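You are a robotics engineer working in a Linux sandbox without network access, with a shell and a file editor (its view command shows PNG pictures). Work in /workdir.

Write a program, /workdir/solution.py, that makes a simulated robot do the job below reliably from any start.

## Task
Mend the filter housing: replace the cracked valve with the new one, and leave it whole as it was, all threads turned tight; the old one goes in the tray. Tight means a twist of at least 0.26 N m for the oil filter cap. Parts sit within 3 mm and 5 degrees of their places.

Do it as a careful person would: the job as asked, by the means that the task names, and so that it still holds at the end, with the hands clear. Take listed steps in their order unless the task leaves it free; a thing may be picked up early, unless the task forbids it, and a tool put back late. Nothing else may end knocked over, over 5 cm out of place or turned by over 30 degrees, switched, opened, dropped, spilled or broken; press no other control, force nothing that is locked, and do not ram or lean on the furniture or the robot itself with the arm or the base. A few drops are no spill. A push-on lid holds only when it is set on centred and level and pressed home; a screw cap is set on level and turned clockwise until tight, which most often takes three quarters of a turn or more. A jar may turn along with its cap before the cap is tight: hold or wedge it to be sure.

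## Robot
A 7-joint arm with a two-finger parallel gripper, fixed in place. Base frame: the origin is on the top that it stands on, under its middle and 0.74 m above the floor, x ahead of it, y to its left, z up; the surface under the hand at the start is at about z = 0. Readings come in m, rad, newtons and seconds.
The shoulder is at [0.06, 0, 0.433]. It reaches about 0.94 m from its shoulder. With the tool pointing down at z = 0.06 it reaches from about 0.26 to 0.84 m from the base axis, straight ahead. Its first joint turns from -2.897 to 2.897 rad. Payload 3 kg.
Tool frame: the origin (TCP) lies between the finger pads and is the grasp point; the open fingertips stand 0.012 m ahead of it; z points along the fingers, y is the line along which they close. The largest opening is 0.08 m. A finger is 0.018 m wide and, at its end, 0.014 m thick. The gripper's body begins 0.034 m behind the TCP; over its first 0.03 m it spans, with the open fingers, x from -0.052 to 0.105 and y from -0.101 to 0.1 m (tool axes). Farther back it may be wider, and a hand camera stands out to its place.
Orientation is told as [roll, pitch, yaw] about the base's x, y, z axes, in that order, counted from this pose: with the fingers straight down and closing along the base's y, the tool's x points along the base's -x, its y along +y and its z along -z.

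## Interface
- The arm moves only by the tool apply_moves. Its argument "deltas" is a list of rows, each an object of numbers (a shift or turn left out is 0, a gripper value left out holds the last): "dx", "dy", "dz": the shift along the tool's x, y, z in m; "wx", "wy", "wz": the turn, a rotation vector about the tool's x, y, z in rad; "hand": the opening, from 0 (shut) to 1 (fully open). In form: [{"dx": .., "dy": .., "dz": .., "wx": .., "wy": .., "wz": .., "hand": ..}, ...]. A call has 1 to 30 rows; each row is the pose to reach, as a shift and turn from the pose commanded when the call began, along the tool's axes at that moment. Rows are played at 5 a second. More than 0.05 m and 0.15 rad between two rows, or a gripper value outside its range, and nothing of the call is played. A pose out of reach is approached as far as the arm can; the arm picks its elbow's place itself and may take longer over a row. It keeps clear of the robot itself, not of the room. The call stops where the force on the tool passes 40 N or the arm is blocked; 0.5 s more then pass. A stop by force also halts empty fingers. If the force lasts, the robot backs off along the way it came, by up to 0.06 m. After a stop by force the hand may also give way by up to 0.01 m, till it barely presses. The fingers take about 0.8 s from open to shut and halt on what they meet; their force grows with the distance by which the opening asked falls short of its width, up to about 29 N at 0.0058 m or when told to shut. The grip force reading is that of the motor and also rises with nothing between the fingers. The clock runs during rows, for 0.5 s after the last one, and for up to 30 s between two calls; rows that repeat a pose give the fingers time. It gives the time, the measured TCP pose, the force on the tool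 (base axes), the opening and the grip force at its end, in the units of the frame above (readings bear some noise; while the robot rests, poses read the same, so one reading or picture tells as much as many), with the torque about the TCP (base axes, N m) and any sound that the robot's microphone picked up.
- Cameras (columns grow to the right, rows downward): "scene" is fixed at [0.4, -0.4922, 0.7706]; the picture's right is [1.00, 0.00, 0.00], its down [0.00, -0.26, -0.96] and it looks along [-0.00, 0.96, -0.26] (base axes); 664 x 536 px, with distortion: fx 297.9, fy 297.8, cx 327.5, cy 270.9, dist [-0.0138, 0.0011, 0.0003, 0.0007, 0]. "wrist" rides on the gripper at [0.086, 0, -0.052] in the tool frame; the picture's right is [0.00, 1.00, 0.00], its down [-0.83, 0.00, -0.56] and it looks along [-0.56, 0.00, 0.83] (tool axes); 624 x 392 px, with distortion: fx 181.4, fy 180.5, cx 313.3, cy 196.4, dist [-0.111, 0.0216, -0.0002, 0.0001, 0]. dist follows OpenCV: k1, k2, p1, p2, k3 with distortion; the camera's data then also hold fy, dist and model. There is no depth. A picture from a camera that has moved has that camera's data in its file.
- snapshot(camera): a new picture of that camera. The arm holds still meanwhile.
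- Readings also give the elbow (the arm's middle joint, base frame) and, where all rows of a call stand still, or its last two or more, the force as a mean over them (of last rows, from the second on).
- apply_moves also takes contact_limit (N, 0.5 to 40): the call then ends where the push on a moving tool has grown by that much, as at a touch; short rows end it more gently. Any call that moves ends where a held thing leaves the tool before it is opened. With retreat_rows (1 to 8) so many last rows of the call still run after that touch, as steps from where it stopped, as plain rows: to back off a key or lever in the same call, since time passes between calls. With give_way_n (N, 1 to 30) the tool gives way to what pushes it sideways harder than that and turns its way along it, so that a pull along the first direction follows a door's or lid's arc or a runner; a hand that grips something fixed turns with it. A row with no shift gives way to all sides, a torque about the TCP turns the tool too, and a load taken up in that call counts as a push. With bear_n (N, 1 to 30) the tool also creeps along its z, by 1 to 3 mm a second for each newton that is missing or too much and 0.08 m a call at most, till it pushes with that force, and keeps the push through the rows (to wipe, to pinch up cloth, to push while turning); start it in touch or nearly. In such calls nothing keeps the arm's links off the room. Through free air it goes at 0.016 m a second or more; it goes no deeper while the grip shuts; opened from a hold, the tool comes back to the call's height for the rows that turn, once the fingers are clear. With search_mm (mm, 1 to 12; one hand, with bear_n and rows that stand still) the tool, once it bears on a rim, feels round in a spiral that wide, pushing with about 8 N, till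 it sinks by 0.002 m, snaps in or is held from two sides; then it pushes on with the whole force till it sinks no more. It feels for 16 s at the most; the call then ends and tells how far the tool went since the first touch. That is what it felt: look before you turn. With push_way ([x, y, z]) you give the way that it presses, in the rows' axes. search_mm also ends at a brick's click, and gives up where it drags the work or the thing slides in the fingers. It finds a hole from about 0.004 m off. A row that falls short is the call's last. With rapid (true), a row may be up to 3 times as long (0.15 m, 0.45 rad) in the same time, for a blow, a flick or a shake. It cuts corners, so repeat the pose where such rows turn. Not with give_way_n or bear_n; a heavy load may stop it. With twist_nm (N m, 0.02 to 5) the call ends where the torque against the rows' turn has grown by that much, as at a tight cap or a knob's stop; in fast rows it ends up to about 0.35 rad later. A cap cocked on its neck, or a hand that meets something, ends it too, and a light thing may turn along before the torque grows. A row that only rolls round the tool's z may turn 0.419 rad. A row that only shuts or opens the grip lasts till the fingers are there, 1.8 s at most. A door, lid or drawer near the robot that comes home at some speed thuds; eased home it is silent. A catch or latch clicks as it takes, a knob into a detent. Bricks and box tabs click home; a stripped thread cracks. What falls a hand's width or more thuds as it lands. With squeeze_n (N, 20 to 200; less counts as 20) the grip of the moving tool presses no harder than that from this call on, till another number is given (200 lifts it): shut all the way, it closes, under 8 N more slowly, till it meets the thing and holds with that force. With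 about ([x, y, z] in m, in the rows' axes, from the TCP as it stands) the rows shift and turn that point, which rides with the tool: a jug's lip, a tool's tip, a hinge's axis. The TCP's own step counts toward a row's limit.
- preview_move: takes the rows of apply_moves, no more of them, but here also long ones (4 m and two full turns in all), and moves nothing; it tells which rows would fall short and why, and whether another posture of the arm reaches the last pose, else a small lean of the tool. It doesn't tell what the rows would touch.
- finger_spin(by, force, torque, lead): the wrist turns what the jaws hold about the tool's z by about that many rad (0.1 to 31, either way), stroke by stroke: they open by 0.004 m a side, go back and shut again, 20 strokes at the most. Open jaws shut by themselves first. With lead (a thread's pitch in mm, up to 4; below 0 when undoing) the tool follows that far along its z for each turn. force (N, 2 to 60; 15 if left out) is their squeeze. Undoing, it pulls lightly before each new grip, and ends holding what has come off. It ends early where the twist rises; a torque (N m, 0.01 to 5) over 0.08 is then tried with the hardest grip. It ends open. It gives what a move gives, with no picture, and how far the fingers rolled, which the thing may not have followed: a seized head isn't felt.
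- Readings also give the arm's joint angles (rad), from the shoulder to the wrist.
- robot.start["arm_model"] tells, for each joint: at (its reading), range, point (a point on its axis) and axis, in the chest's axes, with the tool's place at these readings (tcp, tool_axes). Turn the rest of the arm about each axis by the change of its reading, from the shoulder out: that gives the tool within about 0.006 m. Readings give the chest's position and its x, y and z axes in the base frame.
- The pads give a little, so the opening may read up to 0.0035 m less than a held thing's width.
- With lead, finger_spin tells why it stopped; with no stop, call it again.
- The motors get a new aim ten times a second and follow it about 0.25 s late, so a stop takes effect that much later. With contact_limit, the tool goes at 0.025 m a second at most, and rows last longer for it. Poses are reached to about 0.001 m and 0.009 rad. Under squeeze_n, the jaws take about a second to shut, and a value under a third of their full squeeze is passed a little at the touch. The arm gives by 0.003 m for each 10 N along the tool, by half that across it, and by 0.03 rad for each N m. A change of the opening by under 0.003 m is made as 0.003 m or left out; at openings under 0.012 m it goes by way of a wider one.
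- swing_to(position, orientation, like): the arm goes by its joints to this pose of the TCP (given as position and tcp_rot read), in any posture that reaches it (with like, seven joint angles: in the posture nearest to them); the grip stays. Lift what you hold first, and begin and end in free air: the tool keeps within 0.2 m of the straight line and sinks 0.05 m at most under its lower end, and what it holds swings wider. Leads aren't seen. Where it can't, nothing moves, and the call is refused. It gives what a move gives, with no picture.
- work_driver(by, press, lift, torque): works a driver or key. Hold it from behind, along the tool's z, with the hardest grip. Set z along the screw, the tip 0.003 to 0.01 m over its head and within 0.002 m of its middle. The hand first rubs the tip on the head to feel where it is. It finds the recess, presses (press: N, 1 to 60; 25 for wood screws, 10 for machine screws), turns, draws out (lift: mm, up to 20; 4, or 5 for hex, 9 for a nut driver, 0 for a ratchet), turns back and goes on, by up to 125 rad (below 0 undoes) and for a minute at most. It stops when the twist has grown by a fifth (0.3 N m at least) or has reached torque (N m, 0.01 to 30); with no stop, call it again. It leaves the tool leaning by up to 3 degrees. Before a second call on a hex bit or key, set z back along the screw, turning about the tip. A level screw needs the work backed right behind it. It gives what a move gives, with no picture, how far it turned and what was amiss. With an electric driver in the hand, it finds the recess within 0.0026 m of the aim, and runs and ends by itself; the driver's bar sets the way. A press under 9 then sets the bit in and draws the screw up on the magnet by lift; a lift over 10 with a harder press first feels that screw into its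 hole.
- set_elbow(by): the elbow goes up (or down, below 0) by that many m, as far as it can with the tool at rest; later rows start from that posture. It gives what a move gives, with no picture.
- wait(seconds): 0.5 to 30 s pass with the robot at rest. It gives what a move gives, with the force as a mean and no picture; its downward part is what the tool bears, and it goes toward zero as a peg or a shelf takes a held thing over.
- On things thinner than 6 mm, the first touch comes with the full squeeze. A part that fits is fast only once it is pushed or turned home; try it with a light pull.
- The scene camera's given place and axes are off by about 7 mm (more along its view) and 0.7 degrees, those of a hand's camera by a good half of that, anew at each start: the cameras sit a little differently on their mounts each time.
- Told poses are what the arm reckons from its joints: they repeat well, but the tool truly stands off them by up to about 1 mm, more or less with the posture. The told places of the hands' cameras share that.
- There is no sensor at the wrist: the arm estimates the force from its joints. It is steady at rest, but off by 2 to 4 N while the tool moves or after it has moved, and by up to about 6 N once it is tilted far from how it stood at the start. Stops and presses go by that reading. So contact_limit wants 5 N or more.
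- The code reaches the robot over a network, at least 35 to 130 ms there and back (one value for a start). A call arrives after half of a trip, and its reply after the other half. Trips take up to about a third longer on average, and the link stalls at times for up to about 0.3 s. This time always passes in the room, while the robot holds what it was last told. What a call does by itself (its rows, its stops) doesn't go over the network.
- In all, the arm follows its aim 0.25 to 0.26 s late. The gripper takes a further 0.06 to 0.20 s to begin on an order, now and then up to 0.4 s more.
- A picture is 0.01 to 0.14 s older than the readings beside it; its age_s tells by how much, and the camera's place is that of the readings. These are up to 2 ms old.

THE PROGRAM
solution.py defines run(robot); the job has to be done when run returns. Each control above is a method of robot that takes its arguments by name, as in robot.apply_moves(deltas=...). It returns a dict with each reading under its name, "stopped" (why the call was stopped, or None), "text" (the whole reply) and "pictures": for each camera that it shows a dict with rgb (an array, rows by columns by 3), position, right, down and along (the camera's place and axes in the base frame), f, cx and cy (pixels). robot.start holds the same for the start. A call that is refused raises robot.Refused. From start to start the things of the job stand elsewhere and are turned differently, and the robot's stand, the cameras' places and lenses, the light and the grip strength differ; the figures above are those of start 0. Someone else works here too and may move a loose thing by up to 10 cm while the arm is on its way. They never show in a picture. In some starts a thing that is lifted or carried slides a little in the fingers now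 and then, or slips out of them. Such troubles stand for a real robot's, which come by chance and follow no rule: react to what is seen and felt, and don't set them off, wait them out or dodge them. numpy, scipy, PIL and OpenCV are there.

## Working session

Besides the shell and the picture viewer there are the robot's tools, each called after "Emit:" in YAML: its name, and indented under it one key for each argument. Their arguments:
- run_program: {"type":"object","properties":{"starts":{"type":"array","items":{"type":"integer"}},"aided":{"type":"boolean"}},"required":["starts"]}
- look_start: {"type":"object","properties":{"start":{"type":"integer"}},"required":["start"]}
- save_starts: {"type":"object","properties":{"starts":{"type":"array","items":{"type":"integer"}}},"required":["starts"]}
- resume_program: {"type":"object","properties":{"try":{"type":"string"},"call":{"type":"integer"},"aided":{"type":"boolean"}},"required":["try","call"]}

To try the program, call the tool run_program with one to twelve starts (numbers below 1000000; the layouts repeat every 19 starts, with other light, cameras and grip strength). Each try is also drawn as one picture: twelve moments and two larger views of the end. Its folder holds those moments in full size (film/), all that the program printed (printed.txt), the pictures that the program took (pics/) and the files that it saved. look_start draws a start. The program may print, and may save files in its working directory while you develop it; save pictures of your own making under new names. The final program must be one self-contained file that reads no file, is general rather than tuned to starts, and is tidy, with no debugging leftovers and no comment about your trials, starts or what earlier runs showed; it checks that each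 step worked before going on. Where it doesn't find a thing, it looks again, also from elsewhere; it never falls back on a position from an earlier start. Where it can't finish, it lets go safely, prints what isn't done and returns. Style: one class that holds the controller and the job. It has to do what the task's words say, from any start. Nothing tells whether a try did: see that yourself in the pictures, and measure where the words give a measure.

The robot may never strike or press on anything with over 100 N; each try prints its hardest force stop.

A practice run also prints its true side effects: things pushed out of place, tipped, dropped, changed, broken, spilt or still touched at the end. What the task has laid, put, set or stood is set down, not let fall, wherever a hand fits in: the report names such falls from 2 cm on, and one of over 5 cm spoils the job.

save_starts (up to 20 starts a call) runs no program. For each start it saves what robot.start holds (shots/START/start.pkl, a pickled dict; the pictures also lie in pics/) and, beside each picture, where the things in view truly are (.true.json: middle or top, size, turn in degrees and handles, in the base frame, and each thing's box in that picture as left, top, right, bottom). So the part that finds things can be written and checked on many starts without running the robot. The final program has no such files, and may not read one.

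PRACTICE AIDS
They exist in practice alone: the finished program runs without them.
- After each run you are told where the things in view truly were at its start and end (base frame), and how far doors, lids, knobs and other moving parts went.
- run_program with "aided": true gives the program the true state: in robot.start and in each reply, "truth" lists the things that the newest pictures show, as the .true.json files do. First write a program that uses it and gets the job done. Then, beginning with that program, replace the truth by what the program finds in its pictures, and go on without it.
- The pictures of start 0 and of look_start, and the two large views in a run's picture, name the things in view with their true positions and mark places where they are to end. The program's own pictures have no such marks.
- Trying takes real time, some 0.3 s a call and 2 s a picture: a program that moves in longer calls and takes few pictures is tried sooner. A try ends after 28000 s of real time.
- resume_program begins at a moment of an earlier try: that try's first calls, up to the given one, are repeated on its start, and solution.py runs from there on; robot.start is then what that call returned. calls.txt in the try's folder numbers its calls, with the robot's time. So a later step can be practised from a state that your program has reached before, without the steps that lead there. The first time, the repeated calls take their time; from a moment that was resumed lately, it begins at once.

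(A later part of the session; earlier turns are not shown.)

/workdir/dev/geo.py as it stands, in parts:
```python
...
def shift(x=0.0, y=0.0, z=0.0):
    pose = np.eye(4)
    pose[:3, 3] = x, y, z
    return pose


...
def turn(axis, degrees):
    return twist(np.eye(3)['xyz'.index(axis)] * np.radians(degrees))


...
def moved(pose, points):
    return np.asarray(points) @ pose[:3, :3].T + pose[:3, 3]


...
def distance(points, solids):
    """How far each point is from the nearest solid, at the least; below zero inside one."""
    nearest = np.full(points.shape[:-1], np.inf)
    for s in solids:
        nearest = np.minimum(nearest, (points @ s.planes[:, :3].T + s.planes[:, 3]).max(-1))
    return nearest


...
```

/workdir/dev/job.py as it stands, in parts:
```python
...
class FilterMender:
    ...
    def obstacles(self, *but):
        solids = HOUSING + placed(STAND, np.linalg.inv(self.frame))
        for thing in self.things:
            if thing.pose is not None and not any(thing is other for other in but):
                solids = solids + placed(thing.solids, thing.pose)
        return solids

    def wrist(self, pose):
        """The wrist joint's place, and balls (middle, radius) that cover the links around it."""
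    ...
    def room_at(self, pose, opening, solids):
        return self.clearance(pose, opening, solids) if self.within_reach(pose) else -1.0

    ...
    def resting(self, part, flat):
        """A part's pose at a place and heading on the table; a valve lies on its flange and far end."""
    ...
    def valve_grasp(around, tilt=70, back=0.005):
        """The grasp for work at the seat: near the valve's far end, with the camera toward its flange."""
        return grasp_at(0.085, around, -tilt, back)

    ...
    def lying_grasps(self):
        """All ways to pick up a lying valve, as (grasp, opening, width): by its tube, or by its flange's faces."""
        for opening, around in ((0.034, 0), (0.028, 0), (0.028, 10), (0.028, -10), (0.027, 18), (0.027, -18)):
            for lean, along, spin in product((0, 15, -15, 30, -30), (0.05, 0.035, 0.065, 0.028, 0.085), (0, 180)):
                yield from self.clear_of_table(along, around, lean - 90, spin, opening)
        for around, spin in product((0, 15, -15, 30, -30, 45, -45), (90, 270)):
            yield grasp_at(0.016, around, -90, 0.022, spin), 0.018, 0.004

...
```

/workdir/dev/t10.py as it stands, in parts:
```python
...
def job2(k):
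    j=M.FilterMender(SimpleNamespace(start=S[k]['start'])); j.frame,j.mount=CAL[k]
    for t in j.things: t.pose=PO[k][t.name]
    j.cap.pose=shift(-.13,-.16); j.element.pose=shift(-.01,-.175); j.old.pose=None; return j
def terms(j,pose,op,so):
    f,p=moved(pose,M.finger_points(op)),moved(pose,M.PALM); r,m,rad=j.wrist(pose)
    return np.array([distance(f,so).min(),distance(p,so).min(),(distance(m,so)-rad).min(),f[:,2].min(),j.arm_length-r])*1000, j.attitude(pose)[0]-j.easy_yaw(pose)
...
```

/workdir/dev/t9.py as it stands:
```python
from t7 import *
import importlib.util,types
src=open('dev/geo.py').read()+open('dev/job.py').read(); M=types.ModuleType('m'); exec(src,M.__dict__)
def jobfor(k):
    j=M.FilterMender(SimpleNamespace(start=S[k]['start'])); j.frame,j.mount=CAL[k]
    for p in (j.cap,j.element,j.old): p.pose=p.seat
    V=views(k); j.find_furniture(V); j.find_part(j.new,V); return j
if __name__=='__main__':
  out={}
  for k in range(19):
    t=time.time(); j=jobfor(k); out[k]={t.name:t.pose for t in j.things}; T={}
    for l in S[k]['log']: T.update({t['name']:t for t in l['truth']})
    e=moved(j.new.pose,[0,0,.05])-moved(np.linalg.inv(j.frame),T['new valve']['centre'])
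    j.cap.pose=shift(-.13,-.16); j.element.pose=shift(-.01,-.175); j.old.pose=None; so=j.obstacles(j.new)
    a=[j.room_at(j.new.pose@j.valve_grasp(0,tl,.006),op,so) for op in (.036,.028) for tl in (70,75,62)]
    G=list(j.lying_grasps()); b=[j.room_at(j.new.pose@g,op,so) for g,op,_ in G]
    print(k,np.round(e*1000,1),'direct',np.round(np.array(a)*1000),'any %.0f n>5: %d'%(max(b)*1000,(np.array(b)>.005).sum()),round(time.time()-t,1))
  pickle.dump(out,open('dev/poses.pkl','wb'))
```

Emit:
run_program:
  starts: [2]
  aided: true

```text
start 2: the program ran to its end; ended at 196 s after 98 calls; force stops 0; side effects: valve old is still touched; picture: runs/020_start2/film.png
truly, at the start (base frame, m): new valve middle [0.303, 0.553, 0.013], turned 11.0 degrees; oil filter cap middle [0.3, 0.364, 0.106], turned 45.0 degrees; scrap tray top [0.576, 0.485, 0.004], turned 45.0 degrees; leaflet middle [0.131, 0.602, 0.133], turned 44.0 degrees; valve holder middle [0.463, 0.569, 0.01], turned 45.0 degrees
truly, at the end (base frame, m): oil filter element middle [0.145, 0.392, 0.046], turned 60.0 degrees; new valve middle [0.303, 0.553, 0.013], turned 11.0 degrees; oil filter cap middle [0.502, 0.319, 0.058], turned -74.0 degrees; cracked valve middle [0.301, 0.364, 0.126], turned 45.0 degrees; scrap tray top [0.576, 0.485, 0.004], turned 45.0 degrees; leaflet middle [0.131, 0.602, 0.133], turned 44.0 degrees; valve holder middle [0.463, 0.569, 0.01], turned 45.0 degrees; tray middle [0.576, 0.485, 0.014], turned 45.0 degrees
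Traceback (most recent call last):
  File "solution.py", line 863, in remove_valve
    self.lay_valve(self.tray.pose @ turn('z', yaw) @ shift(x, 0) for x in (0, -0.01, 0.01) for yaw in (0, 180))
    ~~~~~~~~~~~~~~^^^^^^^^^^^^^^^^^^^^^^^^^^^^^^^^^^^^^^^^^^^^^^^^^^^^^^^^^^^^^^^^^^^^^^^^^^^^^^^^^^^^^^^^^^^^^
  File "solution.py", line 807, in lay_valve
    self.set_down(self.choose((self.resting(part, spot) for spot in spots), room, 0.012, 0.003,
                  ~~~~~~~~~~~^^^^^^^^^^^^^^^^^^^^^^^^^^^^^^^^^^^^^^^^^^^^^^^^^^^^^^^^^^^^^^^^^^
  File "solution.py", line 555, in choose
    raise Trouble(f'there is no room {what}')
<run_path>.Trouble: there is no room to lay the old valve down
calls 98 sim 196.3 cpu 14
```

```bash
cd /workdir && cut -c1-230 runs/020_start2/log.txt | head -120
```

```text
1 move<find_housing<run t1 p 225.2 354.0 360.1 F 1 -0 -1 Tz-0.03 gap80.0 q 1.1 -0.4 0.0 2.7 0.0 0.9 1.1 
2 snapshot picture<find_housing<run
3 move<find_housing<run t7 p 140.1 40.3 329.7 F -1 -1 -0 Tz-0.18 gap80.0 q 1.1 0.2 -0.1 2.1 0.0 0.9 -1.3 
4 snapshot picture<find_housing<run
5 move<calibrate<find_housing t10 p 0.1 -0.5 220.3 F 1 0 -1 Tz0.08 gap80.0 q 1.1 0.1 -0.1 2.6 0.0 0.4 -1.4 
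6 snapshot picture<calibrate<find_housing
7 move<calibrate<find_housing t14 p 99.9 0.8 218.8 F -2 -2 0 Tz0.10 gap80.0 q 1.3 0.3 -0.3 2.3 0.2 0.6 0.0 
8 snapshot picture<calibrate<find_housing
9 move<calibrate<find_housing t17 p 0.5 -20.4 220.5 F -0 -3 1 Tz-0.11 gap80.0 q 1.6 0.1 -0.6 2.6 0.1 0.4 1.6 
10 snapshot picture<calibrate<find_housing
11 move<calibrate<find_housing t19 p 139.6 21.1 309.9 F -1 -1 -0 Tz0.00 gap80.0 q 1.5 0.3 -0.6 2.1 0.2 0.8 1.6 
12 snapshot picture<calibrate<find_housing
   FOUND new valve 135.8 131.9 13.1 err 0.5 0.5 0.1 tilt 95/94
13 move<travel<unscrew_cap t31 p -1.0 -0.5 309.5 F 0 -3 -0 Tz-0.01 gap44.9 q 1.5 -0.2 -0.6 2.6 -0.1 0.7 1.4 
14 move<travel<unscrew_cap t33 p 0.5 0.2 191.0 F 1 -2 -1 Tz0.11 gap44.9 q 1.6 0.2 -0.5 2.6 0.3 0.4 1.0 
15 move<unscrew_cap<remove_cap t34 p 0.1 -0.4 161.2 F 0 -3 1 Tz-0.14 gap44.9 q 1.5 0.3 -0.4 2.6 0.4 0.3 0.9 
16 set_fingers<shut_on<unscrew_cap t35 p 0.2 -0.3 161.3 F 0 -3 0 Tz-0.16 gap23.5 q 1.5 0.3 -0.4 2.6 0.4 0.3 0.9 
17 set_fingers<shut_on<unscrew_cap t36 p 0.2 -0.3 161.3 F 0 -3 1 Tz-0.12 gap23.5 q 1.5 0.3 -0.4 2.6 0.4 0.3 0.9 
18 screw<unscrew_cap<remove_cap t42 p 0.2 0.2 162.5 F -0 -1 -1 Tz-0.08 gap23.5 q 0.9 0.3 0.1 2.6 -0.1 0.3 -1.3 
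19 screw<unscrew_cap<remove_cap t44 p 0.0 0.2 162.8 F -0 -4 -4 Tz0.24 gap23.5 q 0.8 0.3 0.1 2.6 -0.1 0.3 -1.8 
20 set_fingers<let_go<unscrew_cap t45 p 0.3 0.3 163.2 F -1 -3 -2 Tz0.10 gap44.5 q 0.8 0.3 0.1 2.6 -0.1 0.3 -1.8 
21 set_fingers<let_go<unscrew_cap t46 p 0.3 0.3 163.4 F -1 -3 -1 Tz0.08 gap44.5 q 0.8 0.3 0.1 2.6 -0.1 0.3 -1.8 
22 move<unscrew_cap<remove_cap t51 p 0.0 -0.0 163.1 F -0 -1 -1 Tz0.01 gap44.5 q 1.4 0.3 -0.4 2.6 0.4 0.3 0.7 
23 move<unscrew_cap<remove_cap t52 p 0.2 -1.0 162.9 F -0 0 0 Tz-0.14 gap44.5 q 1.5 0.3 -0.4 2.6 0.4 0.3 0.9 
24 set_fingers<shut_on<unscrew_cap t54 p 0.5 -0.8 163.0 F 1 1 -0 Tz-0.07 gap23.5 q 1.5 0.3 -0.4 2.6 0.4 0.3 0.9 
25 set_fingers<shut_on<unscrew_cap t55 p 0.5 -0.8 163.0 F 1 1 0 Tz-0.01 gap23.5 q 1.5 0.3 -0.4 2.6 0.4 0.3 0.9 
26 screw<unscrew_cap<remove_cap t60 p -0.2 0.4 164.6 F 0 2 -1 Tz-0.12 gap23.5 q 0.9 0.3 0.1 2.6 -0.1 0.3 -1.6 
27 screw<unscrew_cap<remove_cap t62 p -0.3 0.3 164.7 F -3 4 0 Tz0.01 gap23.5 q 0.8 0.3 0.1 2.6 -0.1 0.3 -1.8 
28 unscrew_cap<remove_cap<run t63 p -0.3 0.3 164.7 F 0 4 -8 Tz-0.01 gap23.5 q 0.8 0.3 0.1 2.6 -0.1 0.3 -1.8 
29 unscrew_cap<remove_cap<run t64 p -0.3 0.3 164.7 F -3 4 -0 Tz0.08 gap23.5 q 0.8 0.3 0.1 2.6 -0.1 0.3 -1.8 
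30 set_fingers<let_go<unscrew_cap t65 p -0.4 0.3 164.6 F -2 -1 0 Tz0.03 gap44.5 q 0.8 0.3 0.1 2.6 -0.1 0.3 -1.8 
31 set_fingers<let_go<unscrew_cap t66 p -0.4 0.4 164.6 F -2 -1 -0 Tz0.03 gap44.5 q 0.8 0.3 0.1 2.6 -0.1 0.3 -1.8 
32 move<unscrew_cap<remove_cap t71 p 0.1 -1.2 164.1 F -1 -2 -0 Tz-0.10 gap44.5 q 1.4 0.3 -0.4 2.6 0.3 0.3 0.8 
33 move<unscrew_cap<remove_cap t72 p 0.0 -1.6 164.1 F -1 -2 -1 Tz-0.14 gap44.5 q 1.5 0.3 -0.4 2.6 0.4 0.3 0.9 
34 set_fingers<shut_on<unscrew_cap t73 p 0.5 -1.3 164.1 F -0 -2 -1 Tz-0.04 gap23.5 q 1.5 0.3 -0.4 2.6 0.4 0.3 0.9 
35 set_fingers<shut_on<unscrew_cap t74 p 0.5 -1.3 164.1 F 1 -1 -1 Tz-0.06 gap23.5 q 1.5 0.3 -0.4 2.6 0.4 0.3 0.9 
36 screw<unscrew_cap<remove_cap t79 p -0.1 0.9 165.5 F -3 1 -1 Tz0.06 gap23.5 q 0.9 0.3 0.1 2.6 -0.1 0.3 -1.6 
37 screw<unscrew_cap<remove_cap t80 p -0.4 0.8 165.6 F -2 3 -2 Tz-0.15 gap23.5 q 0.8 0.3 0.1 2.6 -0.1 0.3 -1.8 
38 unscrew_cap<remove_cap<run t82 p -0.4 0.8 165.6 F 1 3 -9 Tz-0.09 gap23.5 q 0.8 0.3 0.1 2.6 -0.1 0.3 -1.8 
39 unscrew_cap<remove_cap<run t82 p -0.4 0.8 165.6 F -2 3 -2 Tz-0.10 gap23.5 q 0.8 0.3 0.1 2.6 -0.1 0.3 -1.8 
40 set_fingers<let_go<unscrew_cap t84 p 0.3 -0.9 165.7 F -2 1 -2 Tz-0.18 gap44.5 q 0.8 0.3 0.2 2.6 -0.1 0.3 -1.8 
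41 set_fingers<let_go<unscrew_cap t84 p 0.3 -0.9 165.7 F -1 -0 -2 Tz-0.18 gap44.5 q 0.8 0.3 0.2 2.6 -0.1 0.3 -1.8 
42 move<unscrew_cap<remove_cap t90 p 0.0 -0.8 166.0 F -1 -2 -1 Tz-0.03 gap44.5 q 1.4 0.3 -0.4 2.6 0.4 0.3 0.7 
43 move<unscrew_cap<remove_cap t91 p 0.1 -0.5 166.0 F -1 -2 0 Tz0.01 gap44.5 q 1.5 0.3 -0.4 2.6 0.4 0.3 1.0 
44 set_fingers<shut_on<unscrew_cap t92 p 0.3 -0.5 166.0 F -1 -1 -0 Tz-0.02 gap23.5 q 1.5 0.3 -0.4 2.6 0.4 0.3 1.0 
45 set_fingers<shut_on<unscrew_cap t93 p 0.3 -0.5 166.0 F -0 -1 -0 Tz0.01 gap23.5 q 1.5 0.3 -0.4 2.6 0.4 0.3 1.0 
46 screw<unscrew_cap<remove_cap t98 p 0.3 -0.1 167.3 F -1 -2 -1 Tz0.09 gap23.5 q 0.9 0.3 0.1 2.6 -0.1 0.3 -1.6 
47 screw<unscrew_cap<remove_cap t99 p 0.3 -0.1 167.5 F -1 -0 0 Tz-0.05 gap23.5 q 0.8 0.3 0.1 2.6 -0.1 0.3 -1.8 
48 unscrew_cap<remove_cap<run t100 p 0.3 -0.1 167.5 F 1 0 -9 Tz-0.02 gap23.5 q 0.8 0.3 0.1 2.6 -0.1 0.3 -1.8 
49 unscrew_cap<remove_cap<run t101 p 0.3 -0.1 167.5 F -3 -0 -1 Tz-0.07 gap23.5 q 0.8 0.3 0.1 2.6 -0.1 0.3 -1.8 
50 set_fingers<let_go<unscrew_cap t102 p 0.3 -0.1 167.5 F -1 -0 0 Tz-0.08 gap44.5 q 0.8 0.3 0.1 2.6 -0.1 0.3 -1.8 
51 set_fingers<let_go<unscrew_cap t103 p 0.3 -0.1 167.4 F -1 -0 0 Tz-0.07 gap44.5 q 0.8 0.3 0.1 2.6 -0.1 0.3 -1.8 
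52 move<unscrew_cap<remove_cap t108 p -0.5 0.2 167.5 F 1 -2 -1 Tz0.06 gap44.5 q 1.4 0.3 -0.3 2.6 0.3 0.3 0.8 
53 move<unscrew_cap<remove_cap t110 p -0.4 0.0 167.5 F -0 -2 1 Tz-0.04 gap44.5 q 1.5 0.3 -0.4 2.6 0.4 0.3 1.0 
54 set_fingers<shut_on<unscrew_cap t111 p 0.0 0.2 167.5 F 0 -2 0 Tz0.01 gap23.5 q 1.5 0.3 -0.4 2.6 0.4 0.3 1.0 
55 set_fingers<shut_on<unscrew_cap t112 p 0.0 0.2 167.5 F -0 -2 0 Tz0.05 gap23.5 q 1.5 0.3 -0.4 2.6 0.4 0.3 1.0 
56 screw<unscrew_cap<remove_cap t117 p 0.3 -0.4 168.9 F 1 -3 -2 Tz-0.12 gap23.5 q 0.9 0.2 0.1 2.6 -0.1 0.3 -1.6 
57 screw<unscrew_cap<remove_cap t118 p 0.4 -0.4 169.1 F 1 -6 -2 Tz0.05 gap23.5 q 0.8 0.3 0.2 2.6 -0.1 0.3 -1.8 
58 unscrew_cap<remove_cap<run t120 p 0.3 -0.4 169.1 F 4 -5 -10 Tz0.06 gap23.5 q 0.8 0.3 0.2 2.6 -0.1 0.3 -1.8 
59 unscrew_cap<remove_cap<run t120 p 0.4 -0.4 169.1 F 0 -6 -2 Tz0.04 gap23.5 q 0.8 0.3 0.2 2.6 -0.1 0.3 -1.8 
60 set_fingers<let_go<unscrew_cap t122 p 0.3 -0.3 169.0 F -1 -2 -1 Tz0.04 gap44.5 q 0.8 0.3 0.2 2.6 -0.1 0.3 -1.8 
61 set_fingers<let_go<unscrew_cap t123 p 0.3 -0.5 169.0 F -1 -2 -1 Tz0.05 gap44.5 q 0.8 0.3 0.2 2.6 -0.1 0.3 -1.8 
62 move<unscrew_cap<remove_cap t128 p -0.4 0.9 169.0 F -1 -2 0 Tz0.03 gap44.5 q 1.4 0.3 -0.3 2.6 0.3 0.3 0.8 
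63 move<unscrew_cap<remove_cap t129 p -0.4 0.8 169.0 F -1 -1 2 Tz-0.01 gap44.5 q 1.4 0.3 -0.4 2.6 0.3 0.3 1.0 
64 set_fingers<shut_on<unscrew_cap t130 p -0.3 0.7 169.0 F -0 -1 2 Tz-0.03 gap23.5 q 1.4 0.3 -0.4 2.6 0.3 0.3 1.0 
65 set_fingers<shut_on<unscrew_cap t131 p -0.3 0.7 169.0 F -0 -1 2 Tz0.00 gap23.5 q 1.4 0.3 -0.4 2.6 0.3 0.3 1.0 
66 screw<unscrew_cap<remove_cap t136 p 0.2 -1.3 170.7 F 2 -4 -2 Tz0.09 gap23.5 q 0.8 0.2 0.1 2.6 -0.1 0.3 -1.6 
67 screw<unscrew_cap<remove_cap t137 p -0.4 0.0 171.0 F 0 -3 -1 Tz0.02 gap23.5 q 0.8 0.2 0.2 2.6 -0.2 0.3 -1.8 
68 unscrew_cap<remove_cap<run t138 p -0.5 0.8 173.8 F -1 0 -2 Tz-0.06 gap23.5 q 0.8 0.2 0.2 2.6 -0.1 0.3 -1.8 
69 move<rise<remove_cap t141 p -0.4 -0.2 265.4 F -0 -2 -2 Tz-0.12 gap23.5 q 0.7 -0.0 0.3 2.6 0.0 0.6 -1.9 
70 move<travel<set_down t145 p 110.4 -174.2 266.0 F -1 -1 -1 Tz-0.03 gap23.5 q 0.6 0.2 0.0 2.2 -0.0 0.7 -0.2 
71 move<travel<set_down t147 p 108.8 -174.7 133.2 F 0 -1 -1 Tz-0.20 gap23.5 q 0.6 0.5 -0.0 2.2 0.0 0.4 -0.2 
72 feel<set_down<park t149 p 110.8 -174.9 119.0 F 1 -1 -1 Tz-0.10 gap23.5 q 0.6 0.6 -0.0 2.2 0.0 0.4 -0.2 
73 feel<set_down<park t152 p 110.7 -175.8 113.8 F -0 -1 0 Tz0.17 gap23.5 q 0.6 0.6 -0.0 2.2 0.0 0.4 -0.2 stopped in row 11: the force on the tool changed by as much as was asked; t
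74 set_fingers<let_go<set_down t153 p 110.7 -175.8 113.7 F 0 -1 -0 Tz0.16 gap44.5 q 0.6 0.6 -0.0 2.2 0.0 0.4 -0.2 
75 set_fingers<let_go<set_down t154 p 110.7 -175.8 113.8 F 0 -1 -1 Tz0.16 gap44.5 q 0.6 0.6 -0.0 2.2 0.0 0.4 -0.2 
76 move<rise<set_down t155 p 110.5 -175.5 153.7 F 1 -1 -1 Tz-0.18 gap44.5 q 0.6 0.5 -0.0 2.2 0.0 0.4 -0.2 
77 move<travel<remove_element t156 p 110.7 -174.8 194.5 F 1 -1 0 Tz0.01 gap44.5 q 0.6 0.4 -0.0 2.2 0.0 0.5 -0.2 
78 move<travel<remove_element t159 p 0.5 0.1 193.0 F -0 -2 -1 Tz-0.10 gap79.6 q 0.7 0.2 0.3 2.6 -0.2 0.4 -1.0 
79 move<travel<remove_element t160 p -0.0 0.2 163.7 F 0 -1 0 Tz-0.09 gap79.6 q 0.7 0.3 0.3 2.6 -0.2 0.3 -0.9 
80 feel<remove_element<run t163 p 0.5 -0.3 124.4 F -1 -1 -1 Tz0.11 gap79.6 q 0.7 0.4 0.2 2.6 -0.3 0.2 -0.9 
81 set_fingers<shut_on<remove_element t165 p 0.5 -0.3 124.3 F -1 -1 -1 Tz0.12 gap51.9 q 0.7 0.4 0.2 2.6 -0.3 0.2 -0.9 
82 set_fingers<shut_on<remove_element t166 p 0.5 -0.3 124.3 F -0 -1 -1 Tz0.11 gap51.9 q 0.7 0.4 0.2 2.6 -0.3 0.2 -0.9 
83 move<rise<remove_element t170 p 0.4 0.6 220.0 F -0 -1 -0 Tz-0.19 gap52.3 q 0.6 0.1 0.4 2.6 -0.1 0.4 -1.1 
84 move<travel<set_down t172 p -90.3 129.8 219.7 F 0 -1 -0 Tz0.04 gap52.3 q 0.8 0.0 0.6 2.7 -0.0 0.4 -1.0 
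85 move<travel<set_down t174 p -89.5 129.8 98.4 F -1 -1 -0 Tz0.07 gap52.3 q 1.1 0.5 0.1 2.6 -0.6 0.1 -0.6 
86 feel<set_down<park t176 p -90.5 130.7 83.6 F 0 -1 -1 Tz0.08 gap52.3 q 1.2 0.5 0.1 2.6 -0.6 0.1 -0.5 
87 feel<set_down<park t179 p -90.0 129.8 78.2 F -0 -2 0 Tz0.14 gap52.1 q 1.2 0.5 0.1 2.6 -0.6 0.1 -0.5 stopped in row 9: the force on the tool changed by as much as was asked; th
88 set_fingers<let_go<set_down t180 p -90.0 129.8 78.2 F 0 -2 -0 Tz0.14 gap80.0 q 1.2 0.5 0.1 2.6 -0.6 0.1 -0.5 
89 set_fingers<let_go<set_down t180 p -89.9 129.9 78.2 F 0 -2 -0 Tz0.13 gap80.0 q 1.2 0.5 0.1 2.6 -0.6 0.1 -0.5 
90 move<rise<set_down t182 p -90.0 129.7 118.5 F -0 0 -1 Tz-0.05 gap80.0 q 1.0 0.4 0.2 2.6 -0.6 0.1 -0.6 
91 move<travel<remove_valve t183 p -90.2 130.4 198.5 F -0 -1 -2 Tz-0.08 gap80.0 q 0.8 0.1 0.5 2.7 -0.2 0.3 -0.9 
92 move<travel<remove_valve t186 p 0.8 -2.5 198.8 F -0 -1 -0 Tz0.03 gap39.9 q -0.2 0.6 0.8 2.4 1.0 1.0 -2.7 
93 move<travel<remove_valve t187 p -0.6 -1.8 152.7 F -1 -1 0 Tz0.13 gap39.9 q -0.1 0.7 0.7 2.4 1.0 0.9 -2.7 
94 feel<remove_valve<run t191 p 0.7 -1.2 114.3 F 1 -1 1 Tz0.13 gap39.9 q -0.1 0.8 0.6 2.3 0.9 0.9 -2.8 
95 set_fingers<shut_on<remove_valve t192 p 0.7 -1.2 114.4 F 1 -1 1 Tz0.13 gap18.1 q -0.1 0.8 0.6 2.3 0.9 0.9 -2.8 
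96 set_fingers<shut_on<remove_valve t193 p 0.7 -1.2 114.4 F 1 -1 1 Tz0.14 gap18.1 q -0.1 0.8 0.6 2.3 0.9 0.9 -2.8 
97 move<rise<remove_valve t195 p 0.8 -1.2 132.2 F 0 -1 -1 Tz0.02 gap18.1 q -0.1 0.8 0.7 2.3 1.0 0.9 -2.8  heard: pop
98 move<rise<remove_valve t196 p 0.8 -1.5 161.8 F 0 -0 -0 Tz0.09 gap18.1 q -0.1 0.7 0.7 2.4 1.0 0.9 -2.7 
Traceback (most recent call last):
  File "solution.py", line 1005, in run
    try: job.run()
         ~~~~~~~^^
  File "solution.py", line 949, in run
    self.remove_valve()
    ~~~~~~~~~~~~~~~~~^^
  File "solution.py", line 863, in remove_valve
    self.lay_valve(self.tray.pose @ turn('z', yaw) @ shift(x, 0) for x in (0, -0.01, 0.01) for yaw in (0, 180))
    ~~~~~~~~~~~~~~^^^^^^^^^^^^^^^^^^^^^^^^^^^^^^^^^^^^^^^^^^^^^^^^^^^^^^^^^^^^^^^^^^^^^^^^^^^^^^^^^^^^^^^^^^^^^
  File "solution.py", line 807, in lay_valve
    self.set_down(self.choose((self.resting(part, spot) for spot in spots), room, 0.012, 0.003,
                  ~~~~~~~~~~~^^^^^^^^^^^^^^^^^^^^^^^^^^^^^^^^^^^^^^^^^^^^^^^^^^^^^^^^^^^^^^^^^^
  File "solution.py", line 555, in choose
    raise Trouble(f'there is no room {what}')
<run_path>.Trouble: there is no room to lay the old valve down
```

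View /workdir/runs/020_start2/film.png

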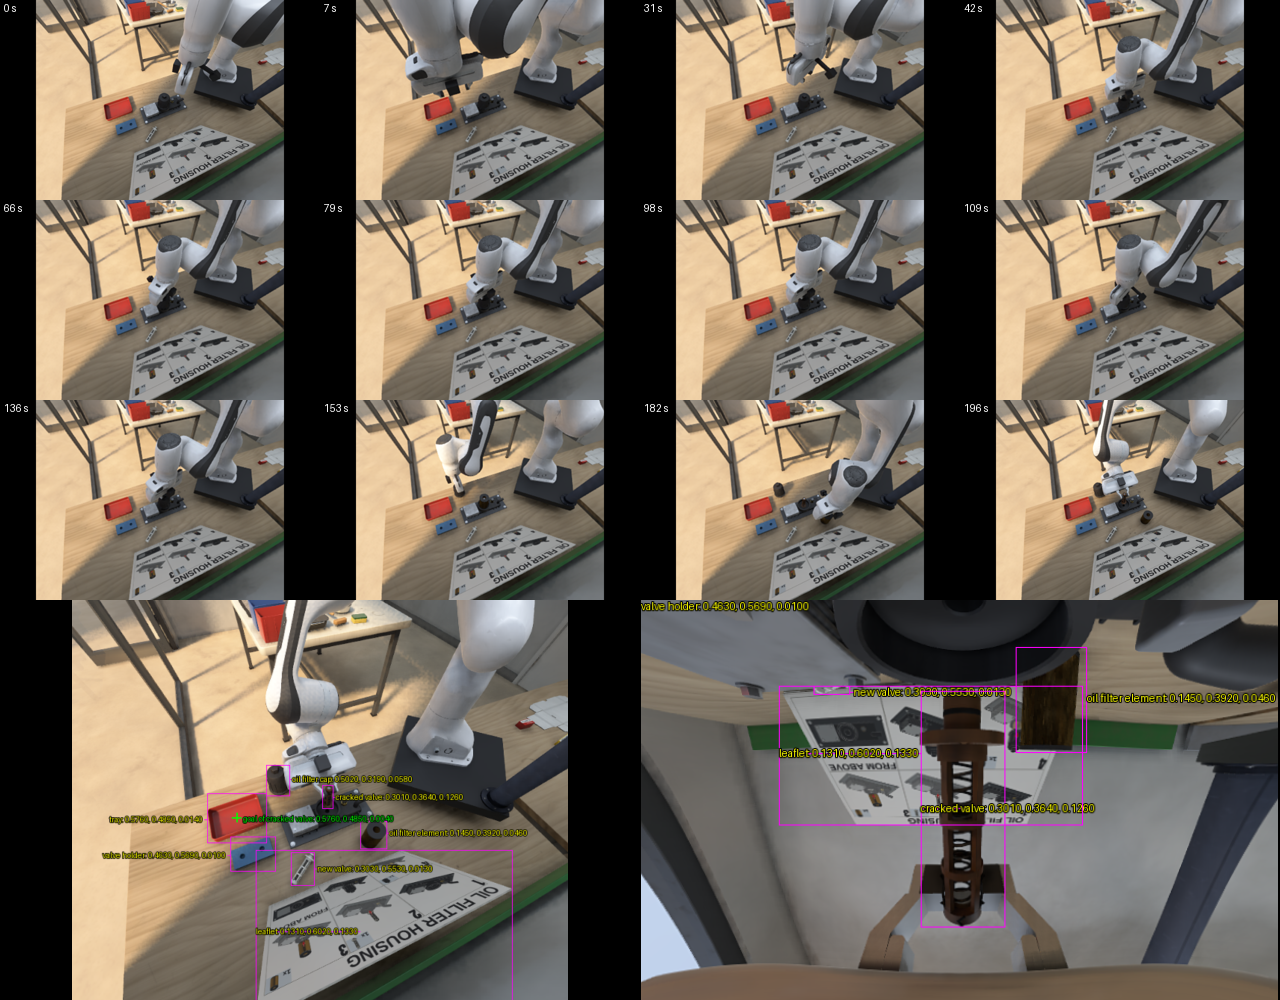

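```bash
cd /workdir && cat > dev/t12.py <<'E'
from t10 import *
print(S[2]['start']['arm_model']['range'])
for k in (2,15,10):
    j=job2(k); j.cap.pose=shift(.11,-.175); j.element.pose=shift(-.09,.13); so=j.obstacles(j.old); g=j.valve_grasp(0,back=.002)
    for yaw in range(0,360,30):
        P=shift(z=.006)@j.resting(j.old,j.tray.pose@turn('z',yaw))@g
        t,y=terms(j,P,.03,so); print(k,yaw,t.round(),round(y),end=' | ')
    print()
j=job2(15); so=j.obstacles(j.new); print(j.leaflet.pose[:2,3]); T={}
for l in S[15]['log']: T.update({t['name']:t for t in l['truth']})
print(moved(np.linalg.inv(j.frame),T['leaflet']['centre']), moved(j.leaflet.pose,[0,.0965,0]))
G=list(j.lying_grasps()); b=np.array([j.room_at(j.new.pose@g,op,so) for g,op,_ in G])
for i in np.argsort(-b)[:4]:
    P=j.new.pose@G[i][0]; r,m,rad=j.wrist(P); print(b[i],(distance(m,so)-rad)*1000)
E
python3 dev/t12.py
```

```text
[[-2.86234, 2.86234], [-1.72788, 1.72788], [-2.86234, 2.86234], [0.10472, 3.03687], [-2.86234, 2.86234], [-0.57596, 3.12414], [-3.64774, 2.07694]]
2 0 [  3.  16.  71.   7. -55.] -43 | 2 30 [  2.  16.  71.   7. -39.] -15 | 2 60 [-2. 16. 71.  7.  1.] 14 | 2 90 [ 3. 16. 71.  7. 54.] 44 | 2 120 [ -2.  16.  46.   7. 104.] 74 | 2 150 [  2.   6.  16.   7. 138.] 105 | 2 180 [  3.   2.   3.   7. 153.] 137 | 2 210 [  2. -16.   7.   7. 134.] 168 | 2 240 [-2.  2. 38.  7. 99.] -161 | 2 270 [ 3. 16. 51.  7. 47.] -130 | 2 300 [-2. 16. 71.  7. -5.] -101 | 2 330 [  2.  16.  71.   7. -42.] -72 | 
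15 0 [  3.  16.  71.   7. -55.] -47 | 15 30 [  2.  16.  71.   7. -43.] -19 | 15 60 [-2. 16. 48.  7. -6.] 10 | 15 90 [ 3. 16. 36.  7. 46.] 40 | 15 120 [-2. 16. 44.  7. 98.] 70 | 15 150 [  2.   6.  20.   7. 134.] 101 | 15 180 [  3.   2.  -5.   7. 153.] 133 | 15 210 [  2. -16.   7.   7. 138.] 164 | 15 240 [ -2.   2.  36.   7. 105.] -165 | 15 270 [ 3. 16. 49.  7. 55.] -134 | 15 300 [-2. 16. 71.  7.  2.] -105 | 15 330 [  2.  16.  71.   7. -38.] -76 | 
10 0 [   3.   16.   71.    7. -106.] -50 | 10 30 [  2.  16.  71.   7. -97.] -22 | 10 60 [ -2.  16.  71.   7. -62.] 7 | 10 90 [  3.  16.  69.   7. -10.] 37 | 10 120 [-2. 16. 44.  7. 44.] 67 | 10 150 [ 2.  6. 20.  7. 83.] 98 | 10 180 [  3.   2.  -4.   7. 104.] 129 | 10 210 [  2. -16.   7.   7.  93.] 160 | 10 240 [-2.  2. 32.  7. 61.] -168 | 10 270 [ 3. 16. 47.  7. 11.] -138 | 10 300 [ -2.  16.  71.   7. -44.] -108 | 10 330 [  2.  16.  71.   7. -87.] -79 | 
[-0.08  0.15]
[-0.05  0.24  0.13] [-0.05  0.25  0.  ]
-0.010535597324227979 [ 76.94  88.39 110.65   3.37 -10.54  -0.71 104.52]
-0.010583769853151279 [ 76.94  88.39 110.65   3.37 -10.54  -0.71 104.52]
-0.01780406595801242 [ 69.86  81.32 103.58  -3.62 -17.8   -1.25 104.22]
-0.01780406595801242 [ 69.86  81.32 103.58  -3.62 -17.8   -1.25 104.22]
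```

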